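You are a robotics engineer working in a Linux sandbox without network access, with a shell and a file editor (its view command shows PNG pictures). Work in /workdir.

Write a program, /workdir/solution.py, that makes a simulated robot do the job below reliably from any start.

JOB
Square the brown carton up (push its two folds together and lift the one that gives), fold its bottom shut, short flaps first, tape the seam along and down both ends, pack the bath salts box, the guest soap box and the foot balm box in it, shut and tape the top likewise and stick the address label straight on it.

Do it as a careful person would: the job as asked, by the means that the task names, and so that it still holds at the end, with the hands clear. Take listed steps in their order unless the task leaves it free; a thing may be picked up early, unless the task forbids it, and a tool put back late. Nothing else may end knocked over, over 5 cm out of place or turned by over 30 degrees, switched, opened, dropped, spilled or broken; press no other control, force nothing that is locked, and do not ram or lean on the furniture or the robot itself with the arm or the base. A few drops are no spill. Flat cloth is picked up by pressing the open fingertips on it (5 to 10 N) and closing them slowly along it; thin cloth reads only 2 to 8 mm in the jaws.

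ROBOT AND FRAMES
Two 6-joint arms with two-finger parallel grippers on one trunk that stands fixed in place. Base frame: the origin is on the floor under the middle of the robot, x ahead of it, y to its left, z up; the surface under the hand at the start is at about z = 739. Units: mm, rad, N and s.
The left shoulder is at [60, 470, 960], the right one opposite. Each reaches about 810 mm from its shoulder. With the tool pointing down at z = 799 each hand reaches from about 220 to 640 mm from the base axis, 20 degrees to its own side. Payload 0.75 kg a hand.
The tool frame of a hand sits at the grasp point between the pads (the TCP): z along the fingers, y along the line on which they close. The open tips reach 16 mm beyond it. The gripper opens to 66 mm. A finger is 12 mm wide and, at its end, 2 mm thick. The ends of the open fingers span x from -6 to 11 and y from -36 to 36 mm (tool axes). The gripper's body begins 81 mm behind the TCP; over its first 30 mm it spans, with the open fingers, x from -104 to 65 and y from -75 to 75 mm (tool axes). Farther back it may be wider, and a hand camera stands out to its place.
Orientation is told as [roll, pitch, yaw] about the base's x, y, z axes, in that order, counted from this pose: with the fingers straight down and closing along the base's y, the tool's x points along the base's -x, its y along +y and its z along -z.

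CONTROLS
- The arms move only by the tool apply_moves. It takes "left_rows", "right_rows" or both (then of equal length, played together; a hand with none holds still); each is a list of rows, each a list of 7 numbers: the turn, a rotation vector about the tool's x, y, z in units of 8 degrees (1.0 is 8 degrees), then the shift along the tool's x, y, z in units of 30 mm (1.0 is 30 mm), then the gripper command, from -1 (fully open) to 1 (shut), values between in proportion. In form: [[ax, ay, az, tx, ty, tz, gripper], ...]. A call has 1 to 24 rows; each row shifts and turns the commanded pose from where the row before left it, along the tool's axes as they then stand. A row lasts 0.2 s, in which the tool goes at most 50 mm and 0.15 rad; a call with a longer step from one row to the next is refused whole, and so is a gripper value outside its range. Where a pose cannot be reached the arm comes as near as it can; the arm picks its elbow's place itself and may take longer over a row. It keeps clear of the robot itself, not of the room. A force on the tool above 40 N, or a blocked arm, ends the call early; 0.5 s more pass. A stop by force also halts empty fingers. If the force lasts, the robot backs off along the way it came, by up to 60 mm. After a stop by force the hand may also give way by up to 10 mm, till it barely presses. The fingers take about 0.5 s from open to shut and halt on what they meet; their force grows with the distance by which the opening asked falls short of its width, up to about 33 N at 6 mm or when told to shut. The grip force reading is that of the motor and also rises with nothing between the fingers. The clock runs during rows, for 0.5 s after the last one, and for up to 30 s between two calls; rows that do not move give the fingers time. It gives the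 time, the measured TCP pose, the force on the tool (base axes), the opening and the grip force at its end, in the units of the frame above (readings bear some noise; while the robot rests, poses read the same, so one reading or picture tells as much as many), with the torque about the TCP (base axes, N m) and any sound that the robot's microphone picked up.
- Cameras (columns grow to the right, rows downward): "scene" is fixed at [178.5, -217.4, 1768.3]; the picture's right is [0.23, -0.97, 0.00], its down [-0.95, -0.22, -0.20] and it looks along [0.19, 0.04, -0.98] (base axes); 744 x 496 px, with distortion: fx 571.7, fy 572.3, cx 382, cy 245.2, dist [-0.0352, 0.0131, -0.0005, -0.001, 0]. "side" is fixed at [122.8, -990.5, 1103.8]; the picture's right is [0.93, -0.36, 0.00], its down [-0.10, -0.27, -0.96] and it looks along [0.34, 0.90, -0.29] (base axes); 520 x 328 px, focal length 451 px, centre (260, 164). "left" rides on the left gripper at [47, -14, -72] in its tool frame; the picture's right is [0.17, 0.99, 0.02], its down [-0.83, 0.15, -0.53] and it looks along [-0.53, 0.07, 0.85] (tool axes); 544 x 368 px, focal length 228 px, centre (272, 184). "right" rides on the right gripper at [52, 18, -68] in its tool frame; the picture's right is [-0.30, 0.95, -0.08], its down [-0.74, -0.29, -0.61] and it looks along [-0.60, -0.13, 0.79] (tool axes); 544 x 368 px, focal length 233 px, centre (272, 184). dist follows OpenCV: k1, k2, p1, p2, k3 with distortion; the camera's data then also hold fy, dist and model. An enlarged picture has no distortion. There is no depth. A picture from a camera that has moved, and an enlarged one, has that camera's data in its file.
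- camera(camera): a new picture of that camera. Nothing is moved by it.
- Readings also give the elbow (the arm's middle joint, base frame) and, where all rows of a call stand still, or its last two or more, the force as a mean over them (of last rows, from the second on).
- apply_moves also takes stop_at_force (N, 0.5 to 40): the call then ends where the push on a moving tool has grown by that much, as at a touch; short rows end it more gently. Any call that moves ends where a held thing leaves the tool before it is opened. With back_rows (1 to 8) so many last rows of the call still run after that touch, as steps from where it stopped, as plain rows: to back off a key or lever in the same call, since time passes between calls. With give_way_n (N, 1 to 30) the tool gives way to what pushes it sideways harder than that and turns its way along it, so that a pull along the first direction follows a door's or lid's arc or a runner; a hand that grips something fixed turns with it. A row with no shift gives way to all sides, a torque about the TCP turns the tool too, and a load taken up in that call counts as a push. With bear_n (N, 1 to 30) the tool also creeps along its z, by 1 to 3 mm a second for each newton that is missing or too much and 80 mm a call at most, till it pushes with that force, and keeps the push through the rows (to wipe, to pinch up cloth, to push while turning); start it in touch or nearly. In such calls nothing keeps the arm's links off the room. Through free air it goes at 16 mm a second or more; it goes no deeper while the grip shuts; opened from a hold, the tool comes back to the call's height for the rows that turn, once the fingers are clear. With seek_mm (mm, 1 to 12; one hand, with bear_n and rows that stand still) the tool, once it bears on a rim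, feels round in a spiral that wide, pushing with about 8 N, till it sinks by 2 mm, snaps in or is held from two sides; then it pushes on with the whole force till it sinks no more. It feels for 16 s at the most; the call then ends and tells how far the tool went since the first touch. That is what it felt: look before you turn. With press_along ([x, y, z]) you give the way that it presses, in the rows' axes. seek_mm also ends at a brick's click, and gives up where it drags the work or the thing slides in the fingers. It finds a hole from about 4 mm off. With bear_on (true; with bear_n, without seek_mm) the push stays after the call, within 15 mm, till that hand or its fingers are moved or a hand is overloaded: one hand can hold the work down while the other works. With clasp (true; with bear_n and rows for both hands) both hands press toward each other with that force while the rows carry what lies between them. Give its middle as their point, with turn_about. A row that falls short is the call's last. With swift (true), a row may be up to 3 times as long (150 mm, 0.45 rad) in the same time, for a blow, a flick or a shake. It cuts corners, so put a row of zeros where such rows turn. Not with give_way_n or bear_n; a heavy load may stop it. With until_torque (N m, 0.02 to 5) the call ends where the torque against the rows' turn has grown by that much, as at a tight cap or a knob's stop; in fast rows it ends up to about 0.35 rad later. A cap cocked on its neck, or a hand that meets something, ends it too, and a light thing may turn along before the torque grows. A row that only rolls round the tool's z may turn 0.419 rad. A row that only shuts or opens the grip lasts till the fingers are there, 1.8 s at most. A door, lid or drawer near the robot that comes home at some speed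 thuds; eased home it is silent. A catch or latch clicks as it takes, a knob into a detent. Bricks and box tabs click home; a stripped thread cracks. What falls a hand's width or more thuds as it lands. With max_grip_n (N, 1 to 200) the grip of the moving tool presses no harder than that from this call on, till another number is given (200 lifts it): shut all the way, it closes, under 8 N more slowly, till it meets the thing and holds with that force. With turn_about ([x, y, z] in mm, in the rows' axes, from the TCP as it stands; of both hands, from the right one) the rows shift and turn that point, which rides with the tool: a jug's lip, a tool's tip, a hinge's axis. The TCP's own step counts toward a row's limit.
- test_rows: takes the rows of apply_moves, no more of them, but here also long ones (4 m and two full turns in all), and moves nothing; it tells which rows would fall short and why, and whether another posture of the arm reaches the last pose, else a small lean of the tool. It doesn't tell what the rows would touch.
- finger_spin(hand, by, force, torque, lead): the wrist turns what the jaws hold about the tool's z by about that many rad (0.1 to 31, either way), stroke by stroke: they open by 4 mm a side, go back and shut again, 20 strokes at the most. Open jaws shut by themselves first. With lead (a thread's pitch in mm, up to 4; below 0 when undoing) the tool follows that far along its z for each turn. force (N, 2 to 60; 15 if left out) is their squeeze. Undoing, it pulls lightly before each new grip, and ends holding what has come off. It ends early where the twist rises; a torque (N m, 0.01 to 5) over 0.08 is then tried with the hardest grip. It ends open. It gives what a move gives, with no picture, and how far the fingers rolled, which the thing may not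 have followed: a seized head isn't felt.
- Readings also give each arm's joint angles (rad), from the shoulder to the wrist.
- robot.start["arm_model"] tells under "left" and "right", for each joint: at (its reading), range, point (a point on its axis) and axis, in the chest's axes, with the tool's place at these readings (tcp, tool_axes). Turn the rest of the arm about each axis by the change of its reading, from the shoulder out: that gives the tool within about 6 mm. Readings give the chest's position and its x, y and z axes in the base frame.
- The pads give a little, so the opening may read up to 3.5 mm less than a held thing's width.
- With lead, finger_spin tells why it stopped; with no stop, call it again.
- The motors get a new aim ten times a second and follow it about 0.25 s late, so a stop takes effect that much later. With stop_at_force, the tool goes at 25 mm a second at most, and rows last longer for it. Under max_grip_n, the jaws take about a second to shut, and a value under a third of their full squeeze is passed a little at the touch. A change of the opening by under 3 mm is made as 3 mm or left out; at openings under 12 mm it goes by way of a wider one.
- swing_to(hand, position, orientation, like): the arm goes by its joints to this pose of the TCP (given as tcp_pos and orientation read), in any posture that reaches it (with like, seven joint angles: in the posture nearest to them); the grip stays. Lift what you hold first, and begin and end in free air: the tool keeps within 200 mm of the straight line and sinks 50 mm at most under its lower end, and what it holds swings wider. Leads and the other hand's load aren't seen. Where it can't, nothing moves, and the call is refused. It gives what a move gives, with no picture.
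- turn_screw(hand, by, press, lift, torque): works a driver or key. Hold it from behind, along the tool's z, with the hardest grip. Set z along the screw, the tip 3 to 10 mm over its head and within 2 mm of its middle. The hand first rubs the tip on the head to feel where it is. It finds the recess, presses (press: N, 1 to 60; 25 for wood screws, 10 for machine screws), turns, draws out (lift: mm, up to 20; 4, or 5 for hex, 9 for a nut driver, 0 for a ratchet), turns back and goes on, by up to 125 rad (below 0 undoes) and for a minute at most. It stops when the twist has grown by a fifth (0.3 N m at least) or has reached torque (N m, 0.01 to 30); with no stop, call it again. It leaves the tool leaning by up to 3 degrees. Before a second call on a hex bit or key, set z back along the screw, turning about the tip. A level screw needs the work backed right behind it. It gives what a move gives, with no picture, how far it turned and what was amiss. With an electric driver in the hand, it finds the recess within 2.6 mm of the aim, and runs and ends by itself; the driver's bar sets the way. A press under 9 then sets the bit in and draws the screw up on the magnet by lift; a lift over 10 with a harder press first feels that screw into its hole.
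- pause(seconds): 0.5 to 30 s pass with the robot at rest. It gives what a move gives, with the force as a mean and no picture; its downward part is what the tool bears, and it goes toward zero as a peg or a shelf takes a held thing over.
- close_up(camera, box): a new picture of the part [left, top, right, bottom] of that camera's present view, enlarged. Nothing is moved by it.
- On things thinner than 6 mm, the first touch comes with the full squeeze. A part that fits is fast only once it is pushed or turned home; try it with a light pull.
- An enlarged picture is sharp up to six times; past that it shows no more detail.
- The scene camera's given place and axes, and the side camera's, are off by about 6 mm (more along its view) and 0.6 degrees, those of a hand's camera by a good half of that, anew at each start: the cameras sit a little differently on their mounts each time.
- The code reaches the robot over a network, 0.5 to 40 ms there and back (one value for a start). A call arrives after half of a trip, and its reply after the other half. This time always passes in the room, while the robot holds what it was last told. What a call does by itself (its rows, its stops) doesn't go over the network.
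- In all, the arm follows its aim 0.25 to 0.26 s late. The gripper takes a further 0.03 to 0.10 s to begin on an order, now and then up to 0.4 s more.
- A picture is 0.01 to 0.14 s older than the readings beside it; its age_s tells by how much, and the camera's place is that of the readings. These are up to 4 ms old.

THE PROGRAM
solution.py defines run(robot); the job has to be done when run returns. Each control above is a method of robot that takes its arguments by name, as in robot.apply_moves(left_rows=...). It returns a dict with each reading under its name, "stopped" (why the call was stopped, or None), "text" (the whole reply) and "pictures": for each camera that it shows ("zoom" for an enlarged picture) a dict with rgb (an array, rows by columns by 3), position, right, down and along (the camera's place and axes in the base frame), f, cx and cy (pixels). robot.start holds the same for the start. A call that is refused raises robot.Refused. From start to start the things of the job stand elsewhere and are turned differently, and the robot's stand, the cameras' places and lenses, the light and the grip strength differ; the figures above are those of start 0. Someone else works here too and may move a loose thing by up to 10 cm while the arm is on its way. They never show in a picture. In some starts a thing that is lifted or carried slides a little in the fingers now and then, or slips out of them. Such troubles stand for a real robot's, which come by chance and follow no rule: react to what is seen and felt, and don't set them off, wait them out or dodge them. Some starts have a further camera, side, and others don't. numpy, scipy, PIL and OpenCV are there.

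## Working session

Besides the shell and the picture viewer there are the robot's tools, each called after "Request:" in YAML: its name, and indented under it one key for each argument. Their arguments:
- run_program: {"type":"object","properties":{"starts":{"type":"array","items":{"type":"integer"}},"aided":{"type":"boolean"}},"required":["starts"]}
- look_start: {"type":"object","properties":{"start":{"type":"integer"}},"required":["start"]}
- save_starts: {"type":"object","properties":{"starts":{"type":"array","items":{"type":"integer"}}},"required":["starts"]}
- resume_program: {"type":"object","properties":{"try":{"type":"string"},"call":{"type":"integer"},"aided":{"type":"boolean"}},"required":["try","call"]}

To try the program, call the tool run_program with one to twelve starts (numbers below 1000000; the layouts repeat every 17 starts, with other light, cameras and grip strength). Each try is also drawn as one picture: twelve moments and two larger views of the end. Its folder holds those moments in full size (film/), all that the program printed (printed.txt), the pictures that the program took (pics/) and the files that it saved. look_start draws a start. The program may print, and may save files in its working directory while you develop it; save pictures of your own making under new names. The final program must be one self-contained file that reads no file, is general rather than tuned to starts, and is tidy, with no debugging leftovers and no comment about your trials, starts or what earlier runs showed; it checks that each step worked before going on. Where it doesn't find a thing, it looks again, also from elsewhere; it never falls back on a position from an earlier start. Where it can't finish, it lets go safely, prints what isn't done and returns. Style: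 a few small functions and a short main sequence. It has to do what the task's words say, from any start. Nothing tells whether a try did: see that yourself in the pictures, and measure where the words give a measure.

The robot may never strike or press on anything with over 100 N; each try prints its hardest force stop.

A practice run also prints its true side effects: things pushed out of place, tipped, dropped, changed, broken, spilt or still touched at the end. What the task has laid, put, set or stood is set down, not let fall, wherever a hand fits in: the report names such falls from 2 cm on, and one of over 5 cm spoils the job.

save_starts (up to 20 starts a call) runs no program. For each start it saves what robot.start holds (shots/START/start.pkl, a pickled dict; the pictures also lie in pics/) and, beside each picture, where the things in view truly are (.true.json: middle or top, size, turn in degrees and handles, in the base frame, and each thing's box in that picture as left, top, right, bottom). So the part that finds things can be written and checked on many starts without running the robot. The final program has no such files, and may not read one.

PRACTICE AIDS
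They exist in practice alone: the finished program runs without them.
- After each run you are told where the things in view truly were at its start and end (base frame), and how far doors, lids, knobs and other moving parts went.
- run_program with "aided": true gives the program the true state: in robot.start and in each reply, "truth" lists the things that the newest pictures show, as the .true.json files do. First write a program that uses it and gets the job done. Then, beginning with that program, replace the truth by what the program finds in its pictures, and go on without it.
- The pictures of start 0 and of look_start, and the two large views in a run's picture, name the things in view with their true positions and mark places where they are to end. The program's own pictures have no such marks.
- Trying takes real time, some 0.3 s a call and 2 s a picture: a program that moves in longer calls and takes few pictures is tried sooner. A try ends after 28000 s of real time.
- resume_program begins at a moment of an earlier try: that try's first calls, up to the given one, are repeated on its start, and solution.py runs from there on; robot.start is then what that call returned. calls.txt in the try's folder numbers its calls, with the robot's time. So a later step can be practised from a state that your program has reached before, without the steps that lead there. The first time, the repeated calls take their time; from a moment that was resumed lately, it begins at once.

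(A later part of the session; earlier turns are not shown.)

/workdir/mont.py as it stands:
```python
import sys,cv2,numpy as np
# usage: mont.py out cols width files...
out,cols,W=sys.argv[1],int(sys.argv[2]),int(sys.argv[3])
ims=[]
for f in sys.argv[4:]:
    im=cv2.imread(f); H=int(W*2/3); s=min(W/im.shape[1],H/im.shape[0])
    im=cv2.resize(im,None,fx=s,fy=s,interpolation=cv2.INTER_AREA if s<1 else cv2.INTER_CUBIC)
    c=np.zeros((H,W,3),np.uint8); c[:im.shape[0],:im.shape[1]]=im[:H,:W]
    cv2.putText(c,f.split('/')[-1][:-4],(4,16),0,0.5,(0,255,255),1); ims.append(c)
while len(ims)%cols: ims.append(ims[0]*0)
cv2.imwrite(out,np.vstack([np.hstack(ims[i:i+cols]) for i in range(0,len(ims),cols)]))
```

```bash
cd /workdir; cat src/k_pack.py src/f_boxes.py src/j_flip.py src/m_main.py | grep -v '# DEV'
```

```text
# ---------------------------------------------------------------- packing

# For each box: where its bottom is let go (along, across, up), and how it is gripped (ahead of its middle, deep, tilt).
# The bath salts lie on the other two, so that the ends stay free for the short flaps to swing in.
STOWAGE = {"guest soap": ((-30, 25, 17), (10, 12, 25)),
           "foot balm": ((29, 24, 15), (10, 15, 25)),
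           "bath salts": ((4, 6, 48), (15, 20, 15))}


def packing_grasp(name, box):
    (middle, R, half), (ahead, deep, tilt) = box, STOWAGE[name][1]
    return tips_at(middle + R @ [ahead, 0, half[2] - deep], leaning(R[:, 0], tilt))


def turned_away(box):
    """The same box with its x pointing away from the right shoulder."""
    return box[0], box[1] @ about_z(180 * (box[1][:, 0] @ outward("right", box[0]) < 0)), box[2]


def packing_margins(cell, name, box):
    grasp = packing_grasp(name, turned_away(box))
    yield 592 - stretch("right", shifted(grasp, 110 * Z))
    yield gap(body_blocks("right", grasp), cell.solids["carton"]) - 18
    yield from cell.margins("right", [shifted(grasp, 110 * Z), grasp], cell.obstacles(name))


def stowing_path(carton, name, half):
    """The right hand's way down between the flaps with a box, leaning toward the middle."""
    along, across, up = STOWAGE[name][0]
    grasp, axes = packing_grasp(name, (*ORIGIN, half)), carton.axes @ about_y(-along / 5) @ about_z(90)
    return [carried(grasp, ORIGIN, (carton.at(along, y, z + half[2] - HALF_HEIGHT[0] - CARD / 2), axes))
            for y, z in ((0, 205), (across / 2, 160), (across, 115), (across, up))]


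def is_packed(cell, name, let_go_inside=False):
    """Whether a box shows in the carton. A part of it will do, unless its colour is near that of the card."""
    carton, colour = keep_in_place(cell), BOXES[name][0]
    cell.solids["carton"], view = carton.blocks(), cell.eyes.around(carton.middle, 170)
    inside = view.pixels(carton.middle + np.mgrid[-90:91:2, -70:71:2, :1].T[0] @ carton.axes.T)
    if abs(colour[0] - BROWN[0]) > 90 and sample(view.mask(colour), inside).mean() > 0.012:
        return True
    try:
        return (np.abs(carton.axes.T @ (cell.see_box(name)[0] - carton.middle))[:2] < [LONG / 2, WIDE / 2]).all()
    except Unseen:
        if let_go_inside:  # it is nowhere else, so glare or a wall hides it
            return True
        raise


def hand_over(cell, name):
    """Bring a box within the right hand's reach with the left one, which sets others aside if they take up the room."""
    spots = sorted(itertools.product(range(260, 520, 15), range(-10, 170, 15), range(-45, 31, 15)),
                   key=lambda s: norm(np.subtract(s, [335, 80, -15])))
    spots = [(x, y, bearing(outward("right", np.array([x, y, 0]))) + askew + end) for x, y, askew in spots for end in (0, 180)]
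    for again in range(5):
        if min(packing_margins(cell, name, cell.solids[name][0])) > (-3 if again else 5):
            return
        if again:
            clear_boxes(cell, [block(cell.table * Z, np.eye(3), [300, 20, 0], [430, 150, 60])], name)
        with contextlib.suppress(NoRoom):
            move_box(cell, name, spots, [], lambda spot: packing_margins(cell, name, spot))
        cell.park("left")
        cell.see_box(name)
    raise Failed(f"the {name} box is out of reach")


@persistent
def pack_box(cell, name):
    """Put a box in with the right hand; if that is stopped on the way, it takes the box back."""
    def plan(box):
        if min(packing_margins(cell, name, box)) < -9:
            raise Mishap(f"the {name} box has got out of reach")
        return [packing_grasp(name, turned_away(box))] * 2

    if is_packed(cell, name):
        return
    hand_over(cell, name)
    box, (grasp, _) = pick_box(cell, "right", name, plan)
    above, path = shifted(grasp, 200 * Z - 30 * outward("right", box[0])), stowing_path(cell.carton, name, box[2])
    cell.move(right=above)
    cell.reach(right=path, height=1030)
    cell.settle(right=path[0])
    if lowered := cell.move(right=[cell.leading("right", pose) for pose in path[1:]], speed=70):
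        cell.jaws(right=min(cell.width("right") + 9, 66))
        cell.move(right=path[::-1], speed=100)
    else:
        cell.move(right=path[0], speed=100)
        cell.reach(right=[above, grasp], height=1030)
        lower_box(cell, "right", grasp)
        cell.move(right=above)
    if not is_packed(cell, name, lowered):
        raise Mishap(f"the {name} box is not in the carton")


def pack(cell):
    for name in STOWAGE:
        pack_box(cell, name)
        cell.solids[name] = []
    cell.solids["carton"] = []


# ---------------------------------------------------------------- moving the boxes

BOX_GRIP = 12


def box_grasp(box, tilt, roll, side):
    """Fingers across a box, leaning along it by tilt. If they also lean sideways, they draw it out till they are upright."""
    middle, R, half = box
    tips, axes = middle + (half[2] - 20) * Z, leaning(R[:, 0], tilt, roll)
    return [tips_at(tips, turn(R[:, 0], side) @ axes), tips_at(tips - 60 * sin(side) * R[:, 1], axes)]


def carried(pose, old, new):
    """Where a pose gets to that rides along with a thing."""
    R = new[1] @ old[1].T
    return new[0] + R @ (pose[0] - old[0]), R @ pose[1]


def grasps(box):
    return [box_grasp(box, tilt, roll, side) for side in (0, 10, -10, 18, -18) for tilt in (0, 15, -15, 30, -30) for roll in (0, 180)]


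def pick_box(cell, hand, name, plan):
    """Lift a box. plan(box) gives the hand's path, from the grasp and the pose to lift from on; the box as last seen and that path are returned."""
    for again in range(6):
        before, box = cell.solids[name], cell.see_box(name)
        grasp = plan(box)[0]
        cell.reach(**{hand: [shifted(grasp, 70 * Z), grasp], hand + "_width": 66}, height=980)
        box = refind_box(cell.eyes.look(hand), name, box, cell.table) or (again and norm(box[0] - before[0][0]) < 2 and box)
        if box:
            path = plan(box)
            if norm(rotvec(path[0][1].T @ grasp[1])) > 20:
                cell.reach(**{hand: [shifted(path[0], 70 * Z), path[0]]}, height=900)
            cell.arrive(**{hand: shifted(path[0], 32 * Z)})
            cell.arrive(**{hand: path[0]}, speed=80)
            cell.jaws(force=BOX_GRIP, rest=5, **{hand: 0})
            cell.solids[name] = []
            cell.move(**{hand: [shifted(cell.leading(hand, path[1]), h * Z) for h in (0, 0, 0, 110)]})
            if cell.width(hand) > 1.5 * box[2][1]:
                return box, path
            cell.solids[name] = [box]
            cell.jaws(**{hand: 66})
        cell.park(hand)
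    raise Failed(f"the {name} box could not be picked up")


def lower_box(cell, hand, pose):
    """Set a held box down where the hand has this pose, and let go."""
    cell.arrive(**{hand: shifted(pose, 14 * Z)}, within=3)
    for _ in range(3):
        height = cell.pose(hand)[0][2]
        cell.shift(**{hand: -min(height - pose[0][2] + 5, 16) * Z}, speed=40)
        if cell.pose(hand)[0][2] < pose[0][2] + 1 or height - cell.pose(hand)[0][2] < 1:
            break
    cell.jaws(**{hand: 66})


@persistent
def move_box(cell, name, spots, keep_clear, also=lambda spot: ()):
    """Carry a box with the left hand to the best of some places (x, y, yaw)."""
    others, chosen = cell.obstacles(name), {}

    def plan(box):
        def place_margins(spot):
            yield min(map(cell.on_table, corners([spot]))) / 2 + 10
            yield gap([spot], others + keep_clear) - 15
            yield from also(spot)
            yield from cell.margins("left", [shifted(carried(grasp[1], drawn, spot), h * Z) for h in (110, 0)], others)

        grasp = best(grasps(box), lambda g: cell.margins("left", [shifted(g[0], 70 * Z), g[0], shifted(g[1], 110 * Z)], others), 7, f"grasp the {name} box")
        drawn = shifted(box, tips_of(grasp[1]) - tips_of(grasp[0]))
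        chosen["spot"] = best(((np.array([x, y, box[0][2]]), about_z(yaw), box[2]) for x, y, yaw in spots),
                              place_margins, 12, f"put the {name} box")
        return grasp + [carried(grasp[1], drawn, chosen["spot"])]

    cell.park("right")
    place = pick_box(cell, "left", name, plan)[1][2]
    cell.reach([shifted(place, 110 * Z), place], height=900)
    lower_box(cell, "left", place)
    cell.shift(90 * Z)
    cell.solids[name] = [chosen["spot"]]


def clear_boxes(cell, needed, *but):
    """Set aside the boxes that stand where room is needed."""
    spots = sorted(itertools.product(range(260, 600, 20), range(120, 460, 20), range(0, 360, 45)),
                   key=lambda s: np.hypot(s[0] - 380, s[1] - 250))
    for name in sorted(filter(cell.solids.get, BOXES), key=lambda name: -cell.solids[name][0][0][1]):
        for _ in range(3):
            if name not in but and gap(cell.solids[name], needed) < 15:
                move_box(cell, name, spots, needed)


# ---------------------------------------------------------------- placing the carton and turning it over

PIVOT, CLASP = -24, 6


def clasp_poses(middle, yaw, angle=0, off=0):
    """Shut fingertips nearly square on both end walls. They roll with the carton, the left ones less, as its weight helps."""
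    reach = (LONG / 2 + CARD + 1 + off) * heading(yaw)
    return (tips_at(middle - reach, leaning(heading(yaw - 12), 84, np.interp(angle, [0, 50, 140, 180], [-70, -20, -20, 20]))),
            tips_at(middle + reach, leaning(heading(yaw + 169), 82, 170 - angle)))


def carry(cell, steps):
    """Clasp the carton at the first of some places (middle, yaw, roll), take it through the others and let go."""
    left, right = zip(*(clasp_poses(*step) for step in steps))
    cell.arrive(*clasp_poses(*steps[0], 9))
    cell.move(left[0], right[0], speed=40)
    cell.push = {"left": CLASP * heading(steps[0][1]), "right": -CLASP * heading(steps[0][1])}
    cell.move(list(left), list(right), speed=80)
    cell.push = {h: 0 * Z for h in HANDS}
    cell.move(left[-1], right[-1], rest=1)
    cell.move(*clasp_poses(*steps[-1], 9), speed=60)


def clasps(carton):
    """The hands' poses at both ends of a roll."""
    return [pair for angle in (0, 180) for pair in zip(HANDS, clasp_poses(carton.at(0, 0, -PIVOT if carton.flaps[4] else PIVOT), carton.yaw, angle, 9))]


def workplace_margins(cell, carton):
    """The room that both hands have for all that they do at the standing carton."""
    upright, fixed = bool(carton.flaps[4]), cell.obstacles("carton", "gun", *BOXES)
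    yield cell.on_table(carton.at(-110, -75, 0)) / 2 + 25 + 15 * upright
    yield cell.on_table(carton.at(110, -75, 0))
    yield gap(carton.blocks(), cell.obstacles("carton", *BOXES) + gun_blocks(cell.gun_home)) - 25
    yield -138 - carton.middle[1] if upright else 595 - stretch("right", tips_at(carton.at(-25, 77, 110), DOWN))
    for hand, pose in clasps(carton)[:2 + 2 * upright]:
        yield min(gap(hand_blocks(hand, pose, 0), fixed) + 8 - 12 * upright, 3 * best_posture(hand, [pose])[1] + 3)
    for name in STOWAGE if upright else ():
        yield 3 * best_posture("right", stowing_path(carton, name, np.array(BOXES[name][1]) / 2))[1]
    yield 595 - stretch("left", steady_pose(carton))
    for step in (END + 4, 22, -44), UP_AND_OVER[1], OVER[-1], (-END, 0, 58):
        pose = carried(USUAL_HOLD, ORIGIN, gun_at(carton, *step))
        yield 570 - stretch("right", pose)
        yield gap(hand_blocks("right", pose), fixed) - 10


def find_workplace(cell, upright):
    """The carton where it has to stand, bottom up or upright."""
    wanted = (403, -165, -48) if upright else (403, -175, -48)
    places = sorted(itertools.product(range(365, 461, 10), range(-235, -119, 10), range(-62, -41, 2)),
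                    key=lambda place: norm(np.subtract(place, wanted) * [1, 1, 4]))
    return best((standing(cell, *place, 90, (0,) * 4 + (90 * upright,) * 4) for place in places),
                lambda carton: workplace_margins(cell, carton), 12, "stand the carton")


def working_room(carton):
    return [block(*carton[:2], [-240, -105, -130], [170, 105, 130])] + [b for hand, pose in clasps(carton) for b in hand_blocks(hand, pose, 0)]


def shifting_steps(old, new):
    """From above the carton to its upper half, and with it to a new place; an upright one slides."""
    height, lift, roll = (-PIVOT, 0, 180) if old.flaps[4] else (25, 15, 0)
    return [(old.at(0, 0, 130), old.yaw, roll, 18)] + [(carton.at(0, 0, height + up), carton.yaw, roll)
                                                       for carton, up in ((old, 0), (old, lift), (new, lift), (new, -2))]


def reach_clasp(cell, steps):
    cell.reach(*map(list, zip(*(clasp_poses(*step) for step in steps))), left_width=0, right_width=0)


def in_place(cell, slack=1):
    return norm(cell.carton.middle - cell.workplace.middle) < 22 * slack and abs(cell.carton.yaw - cell.workplace.yaw) < 4.5 * slack


def keep_in_place(cell, *expected):
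    """Look at the standing carton with the hands away, and bring it back if it has strayed from the workplace."""
    goal = cell.workplace
    for _ in range(4):
        cell.park()
        carton = see_standing(cell, *expected)
        if in_place(cell):
            return carton
        clear_boxes(cell, working_room(carton))
        clear_gun(cell, working_room(carton))
        steps = shifting_steps(carton, goal)
        reach_clasp(cell, steps)
        carry(cell, steps[1:])
        cell.move(*clasp_poses(*shifting_steps(goal, carton)[0]))
        cell.carton = goal._replace(flaps=carton.flaps)
    raise Failed("the carton would not stay in its place")


def turn_over(cell):
    """Carry the carton to the workplace by its upper half, take it again lower down and roll it over."""
    new = cell.workplace = find_workplace(cell, upright=True)
    clear_boxes(cell, working_room(new))
    clear_gun(cell, working_room(cell.carton) + working_room(new))
    cell.park()
    moved = standing(cell, *new.middle[:2], new.yaw)
    across = shifting_steps(see_standing(cell), moved)
    over = ([(moved.at(0, 0, PIVOT), new.yaw, 0)] + [(moved.at(0, 0, PIVOT + 55), new.yaw, angle) for angle in np.linspace(0, 180, 7)]
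            + [(new.at(0, 0, -PIVOT), new.yaw, 180)])
    reach_clasp(cell, across + over)
    carry(cell, across[1:])
    carry(cell, over)
    cell.move(*clasp_poses(new.at(0, 0, 190), new.yaw, 180, 24))
    cell.carton = new


# ---------------------------------------------------------------- the job

@persistent
def shut_and_tape(cell):
    hold_shut(cell)
    tape_seam(cell)
    if not is_taped(cell):
        raise Mishap("the tape does not cover the seam and both ends")


def seal(cell):
    fold_flaps(cell)
    shut_and_tape(cell)


def run(robot):
    cell = Cell(robot)
    steps = [(survey, "finding the things"), (square_up, "squaring the carton up"), (seal, "shutting and taping the bottom"),
             (turn_over, "turning the carton over"), (pack, "packing the boxes"), (seal, "shutting and taping the top"),
             (stick_label, "sticking the label on"), (return_gun, "putting the tape gun back")]
    try:
        while steps:
            steps[0][0](cell)
            cell.park()
            del steps[0]
    except (Failed, robot.Refused) as reason:
        with contextlib.suppress(Failed, robot.Refused):
            let_go(cell)
        print(f"Stopped because {reason}. Not done: {', '.join(what for _, what in steps)}.")
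```

```bash
cd /workdir && ls runs/132_start123/pics/*.png | tail -22 | xargs -n1 basename | tr '\n' ' '; echo; ls runs/132_start127/pics/*.png | tail -22 | xargs -n1 basename | tr '\n' ' '; echo; tail -5 runs/132_start123/calls.txt | cut -c1-200; python3 mont.py w/a.png 6 270 $(ls runs/132_start123/pics/*.png | tail -12) $(ls runs/132_start127/pics/*.png | tail -12)
```

```text
336_zoom.png 338_left.png 339_right.png 342_zoom.png 360_zoom.png 361_zoom.png 362_zoom.png 363_zoom.png 367_left.png 382_zoom.png 383_zoom.png 385_right.png 399_zoom.png 413_zoom.png 426_zoom.png 427_zoom.png 428_zoom.png 429_zoom.png 441_zoom.png 456_zoom.png 468_zoom.png 480_zoom.png 
379_zoom.png 381_left.png 393_zoom.png 396_left.png 410_zoom.png 411_zoom.png 417_zoom.png 418_zoom.png 419_zoom.png 420_zoom.png 426_zoom.png 427_zoom.png 428_zoom.png 429_zoom.png 436_zoom.png 437_zoom.png 438_zoom.png 439_zoom.png 445_zoom.png 446_zoom.png 447_zoom.png 448_zoom.png 
439 881.5 s apply_moves
440 883.6 s apply_moves
441 884.8 s apply_moves
442 890.2 s apply_moves
443 891.1 s apply_moves
```

View /workdir/w/a.png

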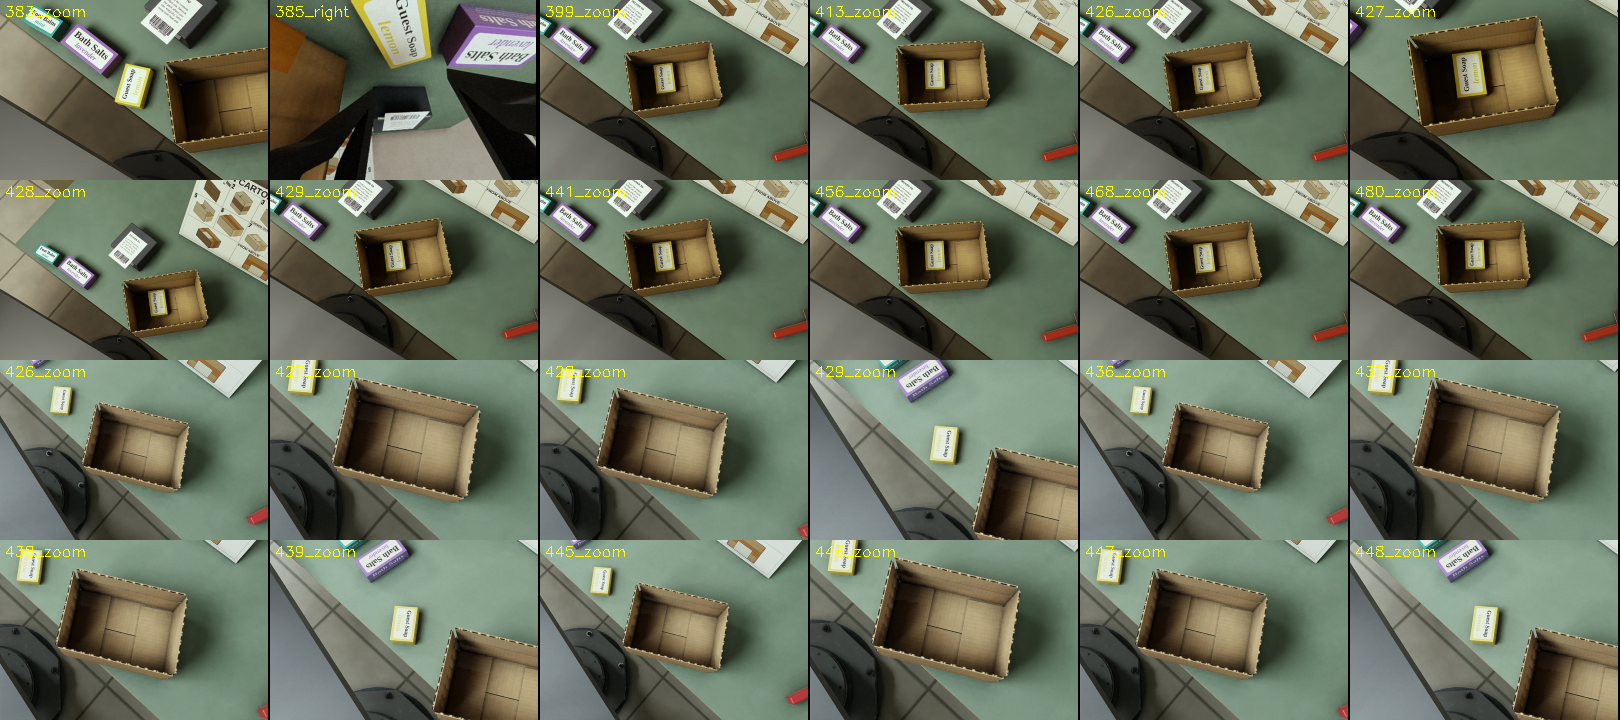

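```bash
cd /workdir && cat src/e_cell.py src/c3_find.py | grep -v '# DEV'; cat w/g9.py | head -20; cat w/whole.py
```

```text
# ---------------------------------------------------------------- the robot at its table

LOOKOUTS = ("left", 400), ("left", 150), ("right", -200), ("right", -470), ("right", -700)


def best(options, margins, enough, what):
    """The first option whose margins (mm or degrees) are all enough, else the one with the widest."""
    widest, choice = -np.inf, None
    for option in options:
        least = np.inf
        for margin in margins(option):
            least = min(least, margin)
            if least <= widest:
                break
        if least > widest:
            widest, choice = least, option
        if widest >= enough:
            break
    if widest < -5:
        raise NoRoom(f"there is no room to {what}")
    return choice


class Cell(Arms):
    """The arms, their eyes and what has been seen."""

    def __init__(self, robot):
        super().__init__(robot)
        self.eyes, self.table, self.edges = Eyes(self), TABLE, None
        self.flat = self.carton = self.gun = self.gun_home = self.gun_hold = self.label = self.workplace = None
        self.solids = {"trunk": TRUNK}

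    def obstacles(self, *but):
        return [b for name, blocks in self.solids.items() if name not in but for b in blocks]

    def on_table(self, point):
        return min(inward @ point - distance for inward, distance in self.edges)

    def margins(self, hand, path, obstacles, width=66):
        """The room that a hand has on a path: in its joints, to the obstacles and over the table."""
        yield best_posture(hand, path)[1] + 5
        for pose in path:
            blocks = hand_blocks(hand, pose, width)
            yield min(gap(blocks, obstacles), min(c[2] - np.abs(R[2]) @ h for c, R, h in blocks[8:]) - self.table + 5)

    def park(self, *hands):
        if goals := {h: PARK[h] for h in hands or HANDS if norm(self.aim[h][0] - PARK[h][0]) > 1}:
            self.reach(**goals)

    def seek(self, what, finder, near, radius):
        """Look for a thing; failing that, again with the free arms out of the way, then with their cameras."""
        found, free = finder(self.eyes.around(near, radius)), [hand for hand in HANDS if not self.push[hand].any()]
        if found is None and free:
            self.park(*free)
            found = finder(self.eyes.around(near, radius + 120))
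        for hand, y in sorted(LOOKOUTS, key=lambda lookout: abs(lookout[1] - near[1])):
            if found is None and hand in free:
                self.reach(**{hand: tips_at([np.clip(near[0] - 130, 300, 420), y, 1040], DOWN)})
                found = finder(self.eyes.look(hand))
                self.park(hand)
        if found is None:
            raise Unseen(f"the {what} is not to be seen")
        return found

    def see_box(self, name):
        near, radius = (self.solids[name][0][0], 200) if self.solids.get(name) else (np.array([450, 110, self.table]), 340)
        self.solids[name] = [self.seek(name + " box", lambda v: find_box(v, name, self.table), near, radius)]
        return self.solids[name][0]

    def see_gun(self):
        near, radius = (self.gun[0], 260) if self.solids.get("gun") else (np.array([520, -520, self.table]), 360)
        self.gun = self.seek("tape gun", lambda v: find_gun(v, self.table), near, radius)
        self.solids["gun"] = gun_blocks(self.gun)

    def holds(self, hand):
        return self.grip[hand] == 1 and self.width(hand) > 1

    def holds_gun(self):
        return self.holds("right") and self.solids.get("gun") == []

    def see_label(self, near, radius):
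        self.label = self.seek("address label", lambda v: find_label(v, self.table + 75), near, radius)
        self.solids["feeder"] = [block(*self.label, [-33, -60, -75], [85, 60, 0]), block(*self.label, [-57, -38, -1], [57, 38, 0])]


def survey(cell):
    """Calibrate arms and cameras on the flat carton, then find everything else."""
    cameras = {h: (R.T @ (eye - p), R.T @ axes) for h in HANDS
               for (p, R), (eye, axes) in [(cell.pose(h), View(cell.robot.start["pictures"][h], 1).pose)]}
    cell.park()
    whole = cell.eyes.look()
    flat = cell.seek("flat carton", lambda v: find_flat(v, TABLE), np.array([450, -230, TABLE]), 380)
    middle = lying(*flat[:2], TABLE, flat[2]).middle
    views = [cell.eyes.around(middle, 250)]
    for hand in HANDS:
        for q in viewpoints(hand, cameras[hand], middle, cell.joints(hand)):
            cell.reach(**{hand: forward(hand, q)}, height=980)
            views.append(cell.eyes.look(hand))
        cell.park(hand)
    cell.flat, cell.table = calibrate(cell, cell.eyes, views, flat)
    whole.pose = corrected(whole, cell.eyes.mount["scene"], None)
    cell.edges, cell.solids["leaflet"] = find_table(whole, cell.table), find_leaflet(whole, cell.table)
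    cell.see_gun()
    cell.gun_home = cell.gun
    cell.see_label(np.array([560, 120, cell.table]), 300)
    for name in BOXES:
        cell.see_box(name)


def let_go(cell):
    """Set down what the hands hold, unless it slips out first, and take them out of the way."""
    regardless = contextlib.suppress(Mishap)
    with regardless:
        cell.bear("left", 0)
    if cell.holds_gun():
        with regardless:
            put_gun(cell, cell.gun)
    cell.push = {hand: 0 * Z for hand in HANDS}
    for hand in filter(cell.holds, HANDS):
        with regardless:
            cell.shift(**{hand: (cell.table + 10 - cell.tips(hand)[2]) * Z}, stop_at_force=12)
    cell.jaws(left=66, right=66)
    cell.shift(70 * Z, 70 * Z)
    with regardless:
        cell.park()


def persistent(step):
    """Makes a step, which has to begin with a look at its things, start anew after a mishap."""
    def repeated(cell, *arguments):
        for _ in range(4):
            try:
                return step(cell, *arguments)
            except Mishap:
                let_go(cell)
        return step(cell, *arguments)

    return repeated


# ---------------------------------------------------------------- finding the things

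def patches(view, mask, height, smooth=3):
    """The patches of a mask as rectangles on a level plane, the largest first: middle, length, width, yaw, fill."""
    mask = cv2.morphologyEx(mask.astype(np.uint8), cv2.MORPH_OPEN, np.ones((smooth, smooth)))
    found = []
    for contour in cv2.findContours(mask, cv2.RETR_EXTERNAL, cv2.CHAIN_APPROX_SIMPLE)[0]:
        ground = view.points(contour[:, 0], height)[:, :2].astype(np.float32)
        middle, (a, b), yaw = cv2.minAreaRect(ground)
        if a * b > 150 and 150 < middle[0] < 1000 and abs(middle[1]) < 900:
            found.append((np.r_[middle, height], max(a, b), min(a, b), yaw + 90 * (b > a), cv2.contourArea(ground) / (a * b)))
    return sorted(found, key=lambda p: -p[1] * p[2] * p[4])


def flat_mask(view):
    return view.mask(BROWN[:4] + (0.33,))


def find_flat(view, table):
    """x, y and yaw of the flat carton's lower long wall."""
    for middle, length, width, yaw, fill in patches(view, flat_mask(view), table + 8, 5):
        if abs(length - 370) < 30 and abs(width - 252) < 30 and fill > 0.6:
            def slot(a):
                return sample(view.bright, view.pixels(middle + np.mgrid[-42:-29, -110:111:44, :1].T[0, [0, 5]] @ about_z(a).T)).min(1).sum()
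            yaw = wrap(min(yaw, yaw + 180, key=slot))
            return fit(lambda x: [(view, view.pose, lying(*x[:2], table, x[2]).blocks(), flat_mask(view))],
                       np.r_[(middle - 75 * heading(yaw))[:2], yaw], [20, 20, 5], (12, 6))[0]


BOXES = {"guest soap": ((66, 26, 0.25, 1, 0.25), (80, 52, 30)),
         "bath salts": ((268, 35, 0.22, 1, 0.1), (110, 52, 40)),
         "foot balm": ((181, 22, 0.32, 1, 0.2), (75, 40, 36))}
RED, AMBER, GREEN = (0, 17, 0.5, 1, 0.12), (37, 18, 0.3, 1, 0.12), (150, 35, 0.09, 0.36, 0.2)


def filled(view, mask, gap_mm):
    """A mask with the gaps up to some width and the holes in it closed."""
    dot = cv2.getStructuringElement(cv2.MORPH_ELLIPSE, (view.span(gap_mm),) * 2)
    return ndimage.binary_fill_holes(cv2.morphologyEx(mask.astype(np.uint8), cv2.MORPH_CLOSE, dot))


def pale(view):
    """Where the picture shows white paper."""
    blue = view.rgb[..., 2]
    small = cv2.resize(blue, None, fx=1 / 8, fy=1 / 8, interpolation=cv2.INTER_AREA)
    around = cv2.resize(ndimage.percentile_filter(small, 55, min(view.span(25), 41)), blue.shape[::-1])
    overexposed = (view.rgb / view.gain).min(-1) > 0.8
    return (view.vivid < 0.3) & (blue > 1.18 * around) & (overexposed | ~view.mask(GREEN))


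def find_box(view, name, floor):
    """A box as a block whose x runs along its top: by the white field in its colour or, on another face, by that alone."""
    colour, size = BOXES[name]
    rated = []
    fields = filled(view, pale(view), 6) & ~((view.vivid > 0.32) & (view.bright > 0.2))
    for middle, length, width, yaw, fill in patches(view, fields, floor + size[2], 5):
        if 0.74 < length / size[0] < 1.16 and 0.6 < width / size[1] < 1.2 and fill > 0.75:
            near = view.pixels(middle + np.mgrid[-1:1:41j, -1:1:41j, :1].T[0] * [length / 2 + 12, width / 2 + 12, 0] @ about_z(yaw).T)
            votes = {other: sample(view.mask(BOXES[other][0]), near).mean() for other in BOXES}
            rated.append((2 * votes[name] - sum(votes.values()), middle, yaw, size))
    faces = [filled(view, view.mask(colour) & (view.vivid > vivid), 6) for vivid in (0, 0.3, 0.4)]
    for middle, length, width, yaw, fill in (patch for mask in faces for patch in patches(view, mask, floor + 30, 5)):
        for sides in np.array(size)[[[0, 1, 2], [0, 2, 1]]]:
            slant = np.abs(about_z(yaw).T @ unit(view.pose[0] - middle)) * sides[2]
            off = norm([length, width] - sides[:2] - slant[:2])
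            rated.append((0.03 - off / 700 - (fill < 0.75), middle, yaw, sides))
    vote, middle, yaw, sides = max(rated, key=lambda r: r[0], default=(0,) * 4)
    return (np.r_[middle[:2], floor + sides[2] / 2], about_z(yaw), np.array(sides) / 2) if vote > 0.01 else None


def hull(shape, pixels):
    return cv2.fillConvexPoly(np.zeros(shape, np.uint8), cv2.convexHull(pixels.astype(np.int32)), 1)


def refind_box(view, name, box, floor):
    """A box that stands about where it stood, with its true size; a part of its outline will do."""
    near = hull(view.hue.shape, view.pixels(corners([(*box[:2], box[2] + [16, 16, 2])])))
    coloured = cv2.morphologyEx(near * view.mask(BOXES[name][0]), cv2.MORPH_OPEN, np.ones((3, 3)))
    if not coloured.any():
        return None
    glare = near * (view.rgb[..., 0] > 0.95 * view.rgb[..., 1]) * (view.bright > 0.9 * np.median(view.bright[coloured > 0]))
    masks = [hull(near.shape, cv2.findNonZero(m)) for m in (coloured, near * ndimage.binary_propagation(coloured, mask=glare))]

    def model(x):
        return np.r_[x[:2], floor + x[3] * box[2][2] + x[4]], about_z(x[2]), x[3] * box[2]

    x, seen = max((fit(lambda x: [(view, view.pose, [model(x)], mask)], [*box[0][:2], bearing(box[1][:, 0]), scale, 0],
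                       [8, 8, 8, 0.05, 3], (16, 7, 3), step=3) for mask in masks for scale in (0.95, 1.05)), key=lambda r: r[1][0])
    return model([*x[:4], 0]) if seen[0] > 0.55 else None


def disc(pose, middle, radius, low, high, count):
    return [block(pose[0] + pose[1] @ middle, pose[1] @ about_z(180 * i / count),
                  *(np.array([radius, radius * np.tan(np.pi / 2 / count), 0]) * s + z * Z for s, z in ((-1, low), (1, high))))
            for i in range(count)]


ROLL, ROLLER = np.array([38, 9, 0]), np.array([142, -51, 0])


def gun_blocks(pose):
    return ([block(*pose, [-153, -29, -14], [-26, -6, 14]), block(*pose, [80, -63, -29], [154, -5, 29])]
            + disc(pose, ROLL, 53, -29, 29, 4))


def refind_gun(view, gun):
    """The tape gun that lies about where it lay, by its red handle and hub."""
    def pose(x):
        return np.r_[x[:2], gun[0][2]], about_z(x[2])

    mask = view.mask(RED)
    x, seen = fit(lambda x: [(view, view.pose, gun_blocks(pose(x))[:1] + disc(pose(x), ROLL, 37, 23, 25, 9), mask)],
                  [*gun[0][:2], bearing(gun[1][:, 0])], [20, 20, 10], (12, 5), step=4)
    return pose(x) if seen[0] > 0.45 else None


def fit_gun(view, mask, pose, guess, doubt):
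    """Fit pose(numbers) to the gun's red and amber parts, some of which its grey side plate hides."""
    arms = view.hiding

    def scenery(x):
        gun = pose(x)
        view.hiding = arms + [block(*gun, [-30, -62, -30], [150, 35, -26])]
        handle, tape = gun_blocks(gun)[0], block(gun[0] + gun[1] @ ROLLER, gun[1] @ about_z(117), [0, 11, -24], [100, 12, 24])
        return [(view, view.pose, [handle, tape] + disc(gun, ROLL, 53, -24, 24, 9) + disc(gun, ROLLER, 12, -24, 24, 4), mask)]

    x, seen = fit(scenery, guess, doubt, (20, 8, 4))
    view.hiding = arms
    return x, seen[0]


def widest_patch(view, mask, height):
    """The middle and the radius of the widest patch of a mask on a level plane."""
    ground = np.mgrid[150:950:2, -950:500:2, :1].T[0] + height * Z
    radius = 2 * ndimage.distance_transform_edt(ndimage.binary_fill_holes(sample(mask, view.pixels(ground)) > 0.5))
    return ground.reshape(-1, 3)[ndimage.gaussian_filter(radius ** 2, 10).argmax()], radius.max()


def gun_around(view, part, place, attitude):
    """The gun with a part of it at a place, turned till its handle lies on red."""
    mask, handle = view.mask(RED), np.mgrid[-150:-30:10, -33:-1:3, :1].T[0]
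    return max(((place - about_z(yaw) @ attitude @ part, about_z(yaw) @ attitude) for yaw in range(0, 360, 2)),
               key=lambda gun: sample(mask, view.pixels(gun[0] + handle @ gun[1].T)).mean())


def find_fallen_gun(view, table):
    """The pose of the tape gun if it lies on its other side or stands on edge. The widest glowing patch is part of its roll."""
    glowing, rated = filled(view, view.mask(RED) | view.mask(AMBER) & (view.vivid > 0.62), 20), [(0.3, None)]
    for attitude, height, part in (turn(X, 180), 29, ROLL + [0, 30, -15]), (about_y(-20) @ turn(X, -90), 48, ROLL):
        def pose(x):
            return np.r_[x[:2], table + height], about_z(x[2]) @ attitude

        place, radius = widest_patch(view, glowing, table + height + attitude[2] @ part)
        for along in (0, -35, 35) if radius > 10 else ():
            middle, R = gun_around(view, part + along * X, place, attitude)
            x, seen = fit_gun(view, glowing, pose, [*middle[:2], bearing(R[:, 0])], [15, 15, 8])
            rated.append((seen, pose(x)))
    return max(rated, key=lambda r: r[0])[1]


def find_gun(view, table):
    """The pose of the tape gun as it lies on its side: x runs from the handle to the roller. The widest red thing is its hub."""
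    hub, radius = widest_patch(view, view.mask(RED), table + 53)
    return (radius > 27 and refind_gun(view, gun_around(view, ROLL + 24 * Z, hub, np.eye(3)))) or find_fallen_gun(view, table)


def label_blocks(pose, droop=0):
    """The label; held by one end, it droops."""
    at, blocks = pose[0] - 57 * pose[1][:, 0], []
    for length, share in (24, 0), (20, 0.45), (25, 0.8), (45, 1):
        R = pose[1] @ about_y(share * droop)
        blocks.append(block(at, R, [0, -38, -0.2], [length, 38, 0.2]))
        at = at + length * R[:, 0]
    return blocks


def refind_label(view, label, droop=0):
    """The label where it about is; a part of its outline will do."""
    mask, height = filled(view, pale(view), 5), label[0][2]
    x, seen = fit(lambda x: [(view, view.pose, label_blocks((np.r_[x[:2], height], about_z(x[2])), droop), mask)],
                  [*label[0][:2], bearing(label[1][:, 0])], [10, 10, 5], (6 + droop / 2, 6, 3), step=3)
    return (np.r_[x[:2], height], about_z(wrap(x[2], 180))) if seen[0] > 0.3 else None


def find_label(view, height, expected=None, droop=0):
    """The pose of the address label at a height: x runs along it, away from the robot. Where it is expected, glare may border on it."""
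    for middle, length, width, yaw, fill in patches(view, filled(view, pale(view), 5), height, view.span(16)):
        if 100 - droop < length < 128 and abs(width - 76) < 12 and fill > 0.8:
            label = middle + droop / 2 * heading(wrap(yaw, 180)), about_z(wrap(yaw, 180))
            return refind_label(view, label, droop) or label
    return expected and refind_label(view, expected, droop)


def find_leaflet(view, table):
    """The standing leaflet as blocks: its foot is the nearest long line with more red and more blue behind it than before it."""
    rated = []
    for yaw in range(-36, 37, 2):
        grid = np.mgrid[540:900:4, -900:500:10, table:table + 1].T[0] @ about_z(yaw).T
        nearer, before, behind = (sample(view.rgb[..., ::2], view.pixels(grid + d * heading(yaw))) for d in (-20, -6, 6))
        paler = 1.0 * (behind > 1.15 * np.maximum(before, nearer)).all(-1)
        score = ndimage.uniform_filter1d(paler, 42, axis=0, mode="constant") - np.arange(grid.shape[1]) / 200
        rated.append((score.max(), grid.reshape(-1, 3)[score.argmax()], about_z(yaw)))
    score, *foot = max(rated, key=lambda r: r[0])
    return [block(*foot, [d, -215, 0], [193 - d, 215, 2.76 * (d + 32)]) for d in (0, 32, 64) if score > 0.2]


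def find_table(view, table):
    """The table's front and left edges, each as its inward direction and its distance: lines with green behind them only."""
    green = view.mask(GREEN)
    bare = ~green & (view.bright > 0.03) & (view.vivid < 0.36)

    def edge(yaw, grid):
        before, behind, beyond = (sample(mask, view.pixels((grid.T[0] + [d, 0, table]) @ about_z(yaw).T))
                                  for mask, d in ((bare, -6), (green, 6), (green, -20)))
        score = (before * behind - beyond).mean(0)
        return score.max(), yaw, grid[0, score.argmax(), 0, 0]

    front = max(edge(yaw, np.mgrid[120:420:3, -560:400:8, :1]) for yaw in range(-24, 25))
    return [(heading(yaw), distance) for _, yaw, distance in (front, edge(front[1] - 90, np.mgrid[-700:-200:3, 250:750:8, :1]))]
import sys,json; sys.path[:0]=['/workdir']
from dev import *
def load(f,gain=None):
    p=json.load(open(f.replace('.png','.json'))); p['rgb']=cv2.imread(f)[...,::-1].copy(); v=View(p,gain); v.hiding=[]; return v
if __name__=='__main__':
    d='/workdir/runs/121_start56/pics/'
    print(open(d+'319_zoom.json').read()[:400])
    g=load(sorted(glob.glob(d+'*scene.png'))[1]).gain; v=load(d+'319_zoom.png',g); table=732
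    for p in patches(v,v.mask(RED),table+43): print(p)
    m,L,W,yaw,f=[p for p in patches(v,v.mask(RED),table+43) if p[4]>.8][0]; yaw=wrap(yaw,180)+180
    R=about_z(yaw)@turn(X,180); o=m-R@[-153+L/2,-17.5,-14]; print(o,yaw); ims=[]
    for z in -29,-24:
        G=np.mgrid[-170:171:.4,-90:91:.4,:1].T[0]+[0,0,z]; im=(sample(v.rgb,v.pixels(o+G@R.T))*300).clip(0,255).astype(np.uint8)[...,::-1].copy()
        for x in range(-160,161,20):
            for y in range(-80,81,20): cv2.circle(im,(int((x+170)/.4),int((y+90)/.4)),1+2*(x%100==0 and y==0),(255,0,0),-1)
        ims.append(im)
    v=load(d+'778_right.png'.replace('778','326'),None) if 0 else v
    ims+= [cv2.imread(d+'326_right.png'),cv2.imread(d+'329_right.png')]
    sheet(ims,2,850,455)
import sys; sys.path.insert(0,'/workdir')
from dev import *
def body(b): steps(b)
run=harness(body)
```

```bash
cd /workdir && cat src/b_arms.py | grep -v '# DEV'; grep -n -A28 "^def see_standing" src/*.py | cut -d- -f3- | grep -v '# DEV'; grep -n "keep_in_place\|in_place(" src/*.py
```

```text
# ---------------------------------------------------------------- moving

DOWN = np.diag([-1.0, 1, -1])
STIFFNESS = np.array([43, 265, 227, 60, 37, 10.4])
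SENSE = {"left": np.array([-1, 1, 1, -1, 1, -1]), "right": np.ones(6)}


class Arms:
    """Moves the two hands and keeps the books on what they were last told."""

    def __init__(self, robot):
        self.robot, self.now, self.sounds = robot, robot.start, []
        self.grip, self.push = {h: -1.0 for h in HANDS}, {h: 0 * Z for h in HANDS}
        self.offsets = {h: np.zeros(6) for h in HANDS}
        self.aim, self.sent, self.rising, self.unsure = {}, {}, {}, set()
        self.take_stock(*HANDS)

    def call(self, control, **arguments):
        reply = getattr(self.robot, control)(**arguments)
        if "left_tcp_pos" in reply:
            self.now = reply
        self.sounds += re.findall(r"rip|snap|thud", " ".join(re.findall(r"heard.*", reply["text"])))
        return reply

    def take_stock(self, *hands):
        for hand in hands:
            self.aim[hand], self.rising[hand] = self.pose(hand), 0
            self.sent[hand] = self.reading(hand) if self.push[hand][2] < 0 else self.as_read(hand, [self.aim[hand]])[0]
        self.unsure.update(hands)

    def reading(self, hand):
        R = Rotation.from_euler("xyz", self.now[hand + "_orientation"]).as_matrix()
        return np.array(self.now[hand + "_tcp_pos"]), R @ DOWN

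    def joints(self, hand):
        q = np.degrees(self.now[hand + "_joint angles"])[[0, 1, 3, 4, 5, 6]]
        return q * SENSE[hand] + self.offsets[hand]

    def pose(self, hand):
        return nudged(hand, self.reading(hand), self.joints(hand) - self.offsets[hand], self.offsets[hand])

    def tips(self, hand):
        return tips_of(self.pose(hand))

    def width(self, hand):
        return self.now[hand + "_grip_width"]

    def as_read(self, hand, way):
        """What the arm has to be told in order to go truly through these poses."""
        joints, told = [self.joints(hand)], []
        for pose in [self.aim[hand]] + way:
            joints.append(joints[-1] if (q := nearest(hand, pose, joints[-1])) is None else q)
        for pose, before, q in zip(way, joints[1:], joints[2:]):
            self.rising[hand] = np.clip(self.rising[hand] + (before - q) / 0.15, 0, 1)
            lead = friction_lead(hand, q, self.rising[hand], self.push[hand][2]) + force_lead(hand, q, self.push[hand])
            told.append(nudged(hand, pose, q, lead - self.offsets[hand]))
        return told

    def play(self, ways, **options):
        """Send lists of poses, a row for each. Tells whether all of them were run."""
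        count = max(map(len, ways.values()))
        told = {h: [self.sent[h]] + self.as_read(h, w + w[-1:] * (count - len(w))) for h, w in ways.items()}
        parts = [max(row_count(w[i], w[i + 1], 49, 8.5) for w in told.values()) for i in range(count)]
        told = {h: w[:1] + [between(a, b, (k + 1) / n) for a, b, n in zip(w, w[1:], parts) for k in range(n)]
                for h, w in told.items()}
        for i in range(0, sum(parts), 24):
            rows = {h + "_rows": [np.r_[rotvec(a[1].T @ b[1]) / 8, a[1].T @ (b[0] - a[0]) / 30, self.grip[h]].tolist()
                                  for a, b in zip(w[i:i + 24], w[i + 1:])] for h, w in told.items()}
            reply = self.call("apply_moves", **rows, **options)
            short = re.search(r"(left|right) hand out of reach.*?row (\d+)", reply["text"])
            self.sent.update({h: w[i + int(short[2]) if short else min(i + 24, sum(parts))] for h, w in told.items()})
            if reply["stopped"] or short:
                self.aim.update({h: self.pose(h) for h in ways})
                self.take_stock(*(HANDS if reply["stopped"] else [short[1]]))
                if (lost := re.search(r"(left|right) hand.{0,20} left the tool", reply["text"])) and self.grip[lost[1]] == 1:
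                    raise Mishap("a thing slipped out of the fingers")
                return False
        self.aim.update({h: w[-1] for h, w in ways.items()})
        if "bear_n" in options:
            self.take_stock(*ways)
        return True

    def move(self, left=None, right=None, speed=150, rest=0, **options):
        """Take one hand or both in straight lines through a pose or a list of poses."""
        paths = as_paths(left, right)
        ways = {h: [self.aim[h]] for h in paths}
        for i in range(max(map(len, paths.values()))):
            legs = {h: (ways[h][-1], p[min(i, len(p) - 1)]) for h, p in paths.items()}
            n = max(row_count(a, b, speed / 5, min(8, speed / 15)) for a, b in legs.values())
            for h, (a, b) in legs.items():
                ways[h] += [between(a, b, k / n) for k in range(1, n + 1)]
        return self.play({h: w[1:] + w[-1:] * rest for h, w in ways.items()}, **options)

    def shift(self, left=None, right=None, **options):
        return self.move(**{h: shifted(self.aim[h], by) for h, by in zip(HANDS, (left, right))
                            if by is not None}, **options)

    def settle(self, left=None, right=None, within=2.0, pressing=np.zeros(3), tries=4, **options):
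        """Aim past what the soft joints leave undone till the hands are as wanted, but for the way they press."""
        goals = {h: p[0] for h, p in as_paths(left, right).items()}
        stuck = dict.fromkeys(goals, np.inf)
        for _ in range(tries):
            lags = {h: (np.eye(3) - np.outer(pressing, pressing)) @ (p - self.pose(h)[0]) for h, (p, _) in goals.items()}
            fixes = {h: (self.aim[h][0] + lag * min(1, 25 / norm(lag)), goals[h][1] @ self.pose(h)[1].T @ self.aim[h][1])
                     for h, lag in lags.items() if within < norm(lag) < stuck[h]}
            stuck = {h: max(12, 0.9 * norm(lag)) for h, lag in lags.items()}
            if not fixes or not self.move(**fixes, **options):
                break

    def arrive(self, left=None, right=None, within=2.0, **options):
        """Move, and settle on the last poses."""
        if not self.move(left, right, **options):
            raise Mishap("an arm was stopped on its way")
        self.settle(**{h: path[-1] for h, path in as_paths(left, right).items()}, within=within)

    def leading(self, hand, pose):
        """A pose plus the lead by which the aim now runs ahead of the hand."""
        p, R = self.pose(hand)
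        return pose[0] + self.aim[hand][0] - p, self.aim[hand][1] @ R.T @ pose[1]

    def track(self, left=None, right=None, speed=100):
        """Follow paths under load, pose by pose, making up for what the joints give."""
        paths = as_paths(left, right)
        return all(self.move(**{h: self.leading(h, pose) for h, pose in zip(paths, poses)}, speed=speed)
                   for poses in zip(*paths.values()))

    def bear(self, hand, force):
        """Press straight down where the hand touches, or with 0 stop doing so."""
        before = self.push[hand]
        for share in 0.5, 1:
            self.push[hand] = before + share * (-force * Z - before)
            self.play({hand: [self.aim[hand]] * 2})

    def jaws(self, rest=3, force=200, **widths):
        self.grip.update({h: 1 - w / 33 for h, w in widths.items()})
        return self.play({h: [self.aim[h]] * (1 + rest) for h in widths}, max_grip_n=force)

    def swing_to(self, hand, q):
        """Go by the joints to a posture close by; this also settles any doubt about the arm's aim."""
        (p, R), = self.as_read(hand, [forward(hand, q)])
        with contextlib.suppress(self.robot.Refused):
            reply = self.call("swing_to", hand=hand, position=p.tolist(), orientation=Rotation.from_matrix(R @ DOWN).as_euler("xyz").tolist(),
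                              like=np.insert(np.radians(q - self.offsets[hand]) * SENSE[hand], 2, 0).tolist())
            self.aim[hand], self.sent[hand] = forward(hand, q), (p, R)
            self.unsure.discard(hand)
            self.take_stock(*HANDS * bool(reply["stopped"]))

    def reach(self, left=None, right=None, height=1060, **widths):
        """Go through free air to where paths begin, in postures that suit the whole paths."""
        self.grip.update({h[:-6]: 1 - w / 33 for h, w in widths.items()})
        goals = {h: best_posture(h, path) for h, path in as_paths(left, right).items()}
        if min(room for _, room in goals.values()) < 0:
            raise Failed("a place is out of reach")

        def way(hand):
            return swing(hand, self.joints(hand), goals[hand][0], height, self.push[hand].any())

        for _ in range(3):
            if self.play({h: [forward(h, q) for q in way(h) + [goals[h][0]] * 2] for h in goals}):
                for hand in self.unsure & set(goals):
                    self.swing_to(hand, goals[hand][0])
                return
            for hand in goals:
                if abs(self.joints(hand)[4]) < 12:  # rows can't steer a straight wrist
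                    self.swing_to(hand, next(q for q in way(hand) if abs(q[4]) >= min(20, abs(goals[hand][0][4]))))
        raise Mishap("an arm was stopped on its way")


def friction_lead(hand, q, rising, load):
    """Degrees by which the joints' aims have to run ahead, by what they bear and the way that each last turned."""
    elbow = 60 * cos(q[1]) + 300 * sin(q[1])
    levers = elbow + 300 * sin(q[1] + q[2]) + (forward(hand, q)[0] - SHOULDER[hand]) @ heading(q[0]) / 2
    strain = np.array([1, (levers + elbow) / 1000, (levers - 1.5 * elbow) / 450, 1, 1, 1])
    return (strain * ([0.12, -0.35, 0.05, 0.1, 0.12, 0.1] - rising * [0.24, 1.65, 0.7, 0.2, 0.4, 0.2])
            - load * rising * [0, 0.1, 0, 0, 0, 0])


def force_lead(hand, q, force):
    """Degrees by which the soft joints' aims have to run ahead for the hand to exert a force."""
    levers = np.array([forward(hand, q + e)[0] - forward(hand, q - e)[0] for e in np.eye(6) / 2]) if force.any() else np.zeros((6, 3))
    return np.degrees(np.degrees(levers) @ force / 1000 / STIFFNESS)


def swing(hand, q, goal, height, loaded):
    """Postures that lead up, across and down from one to another, turning the wrist while high."""
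    far, pace = (460, 0.5) if loaded else (500, 1)
    way, ends = [q], [forward(hand, q)[0], forward(hand, goal)[0]]
    high = [SHOULDER[hand] + outward(hand, p) * np.clip(norm((p - SHOULDER[hand])[:2]), 330, far)
            + Z * (max(height, p[2]) - SHOULDER[hand][2]) for p in ends]
    for point, wrist in (high[0], q[3:]), (high[1], goal[3:]), (ends[1], goal[3:]):
        p, w = forward(hand, q)[0], q[3:].copy()
        steps = np.linspace(0, 1, int(max(norm(point - p) / 10, np.abs(wrist - w).sum() / 3)) + 2)[1:]
        steerable = np.cumsum((np.abs(w[1] + steps * (wrist[1] - w[1])) > 20) + 0.001)
        for t, twist in zip(steps, steerable / steerable[-1]):
            q = place_with_wrist(hand, np.r_[q[:3], w + [twist, t, t] * (wrist - w)], p + t * (point - p))
            way.append(q)
    return thinned(hand, way + [goal], pace)


def as_paths(left, right):
    return {h: [p] if isinstance(p, tuple) else list(p) for h, p in zip(HANDS, (left, right)) if p is not None}


def thinned(hand, way, pace):
    """As few postures of a fine path as a row's limits allow."""
    kept = way[:1]
    for q, ahead in zip(way, way[1:]):
        if row_count(forward(hand, kept[-1]), forward(hand, ahead), 46 * pace, 8 * pace) > 1 or np.abs(ahead - kept[-1]).max() > 14 * pace:
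            kept.append(q)
    return kept[1:] + way[-1:]


def row_count(a, b, step, angle):
    return int(max(norm(b[0] - a[0]) / step, norm(rotvec(a[1].T @ b[1])) / angle)) + 1

src/h_flaps.py:64:def see_standing(cell, *changes):
    """Find the standing carton again; some flaps may be expected at new angles, as (side, angle)."""
    expected = tuple(dict(changes).get(*flap) for flap in enumerate(cell.carton.flaps))
    cell.carton = cell.seek("carton", lambda view: find_standing(cell, view, expected), cell.carton.middle, 260)
    return cell.carton


def pinch_pose(frame, axes, angle, radius=44):
    R = turn(frame[1][:, 0], -angle)
    return eased("right", tips_at(frame[0] + radius * R @ Z, R @ axes))


def on_flap(frame, angle, off=0):
    """The point on a flap's outer face at which a finger pushes it."""
    radius = np.interp(angle, [20, 90, 120], [58, 44, 36])
    return frame[0] + frame[1] @ turn(X, -angle) @ [0, -CARD / 2 - off, radius]


def astride(frame, axes, point, width=66):
    """The upright hand astride a hinge, with the tip of its outer finger on a point."""
    return eased("right", tips_at(point + width / 2 * frame[1][:, 1], axes))


def across(carton, side):
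    """The upright right hand with its jaws across a flap."""
    return about_z(carton.yaw + carton.corner * (side % 2)) @ DOWN


def bend_flap(cell, side, angle):
src/h_flaps.py:104:    keep_in_place(cell, (side, (begin + angle) / 2))
src/h_flaps.py:121:    keep_in_place(cell, (LEFT, 66), (RIGHT, 62))
src/h_flaps.py:140:    keep_in_place(cell, (side, 92))
src/h_flaps.py:191:        keep_in_place(cell)
src/h_flaps.py:196:    keep_in_place(cell, (FRONT, 53), (BACK, 53))
src/h_flaps.py:204:    if (np.abs(off) > [20, 15, 7]).any() or not in_place(cell, 1.6):
src/h_flaps.py:227:    if keep_in_place(cell).flaps[FRONT] < 6:
src/h_flaps.py:232:            if keep_in_place(cell, (side, 53)).flaps[side] < 44:
src/j_flip.py:75:def in_place(cell, slack=1):
src/j_flip.py:79:def keep_in_place(cell, *expected):
src/j_flip.py:85:        if in_place(cell):
src/k_pack.py:39:    carton, colour = keep_in_place(cell), BOXES[name][0]
```

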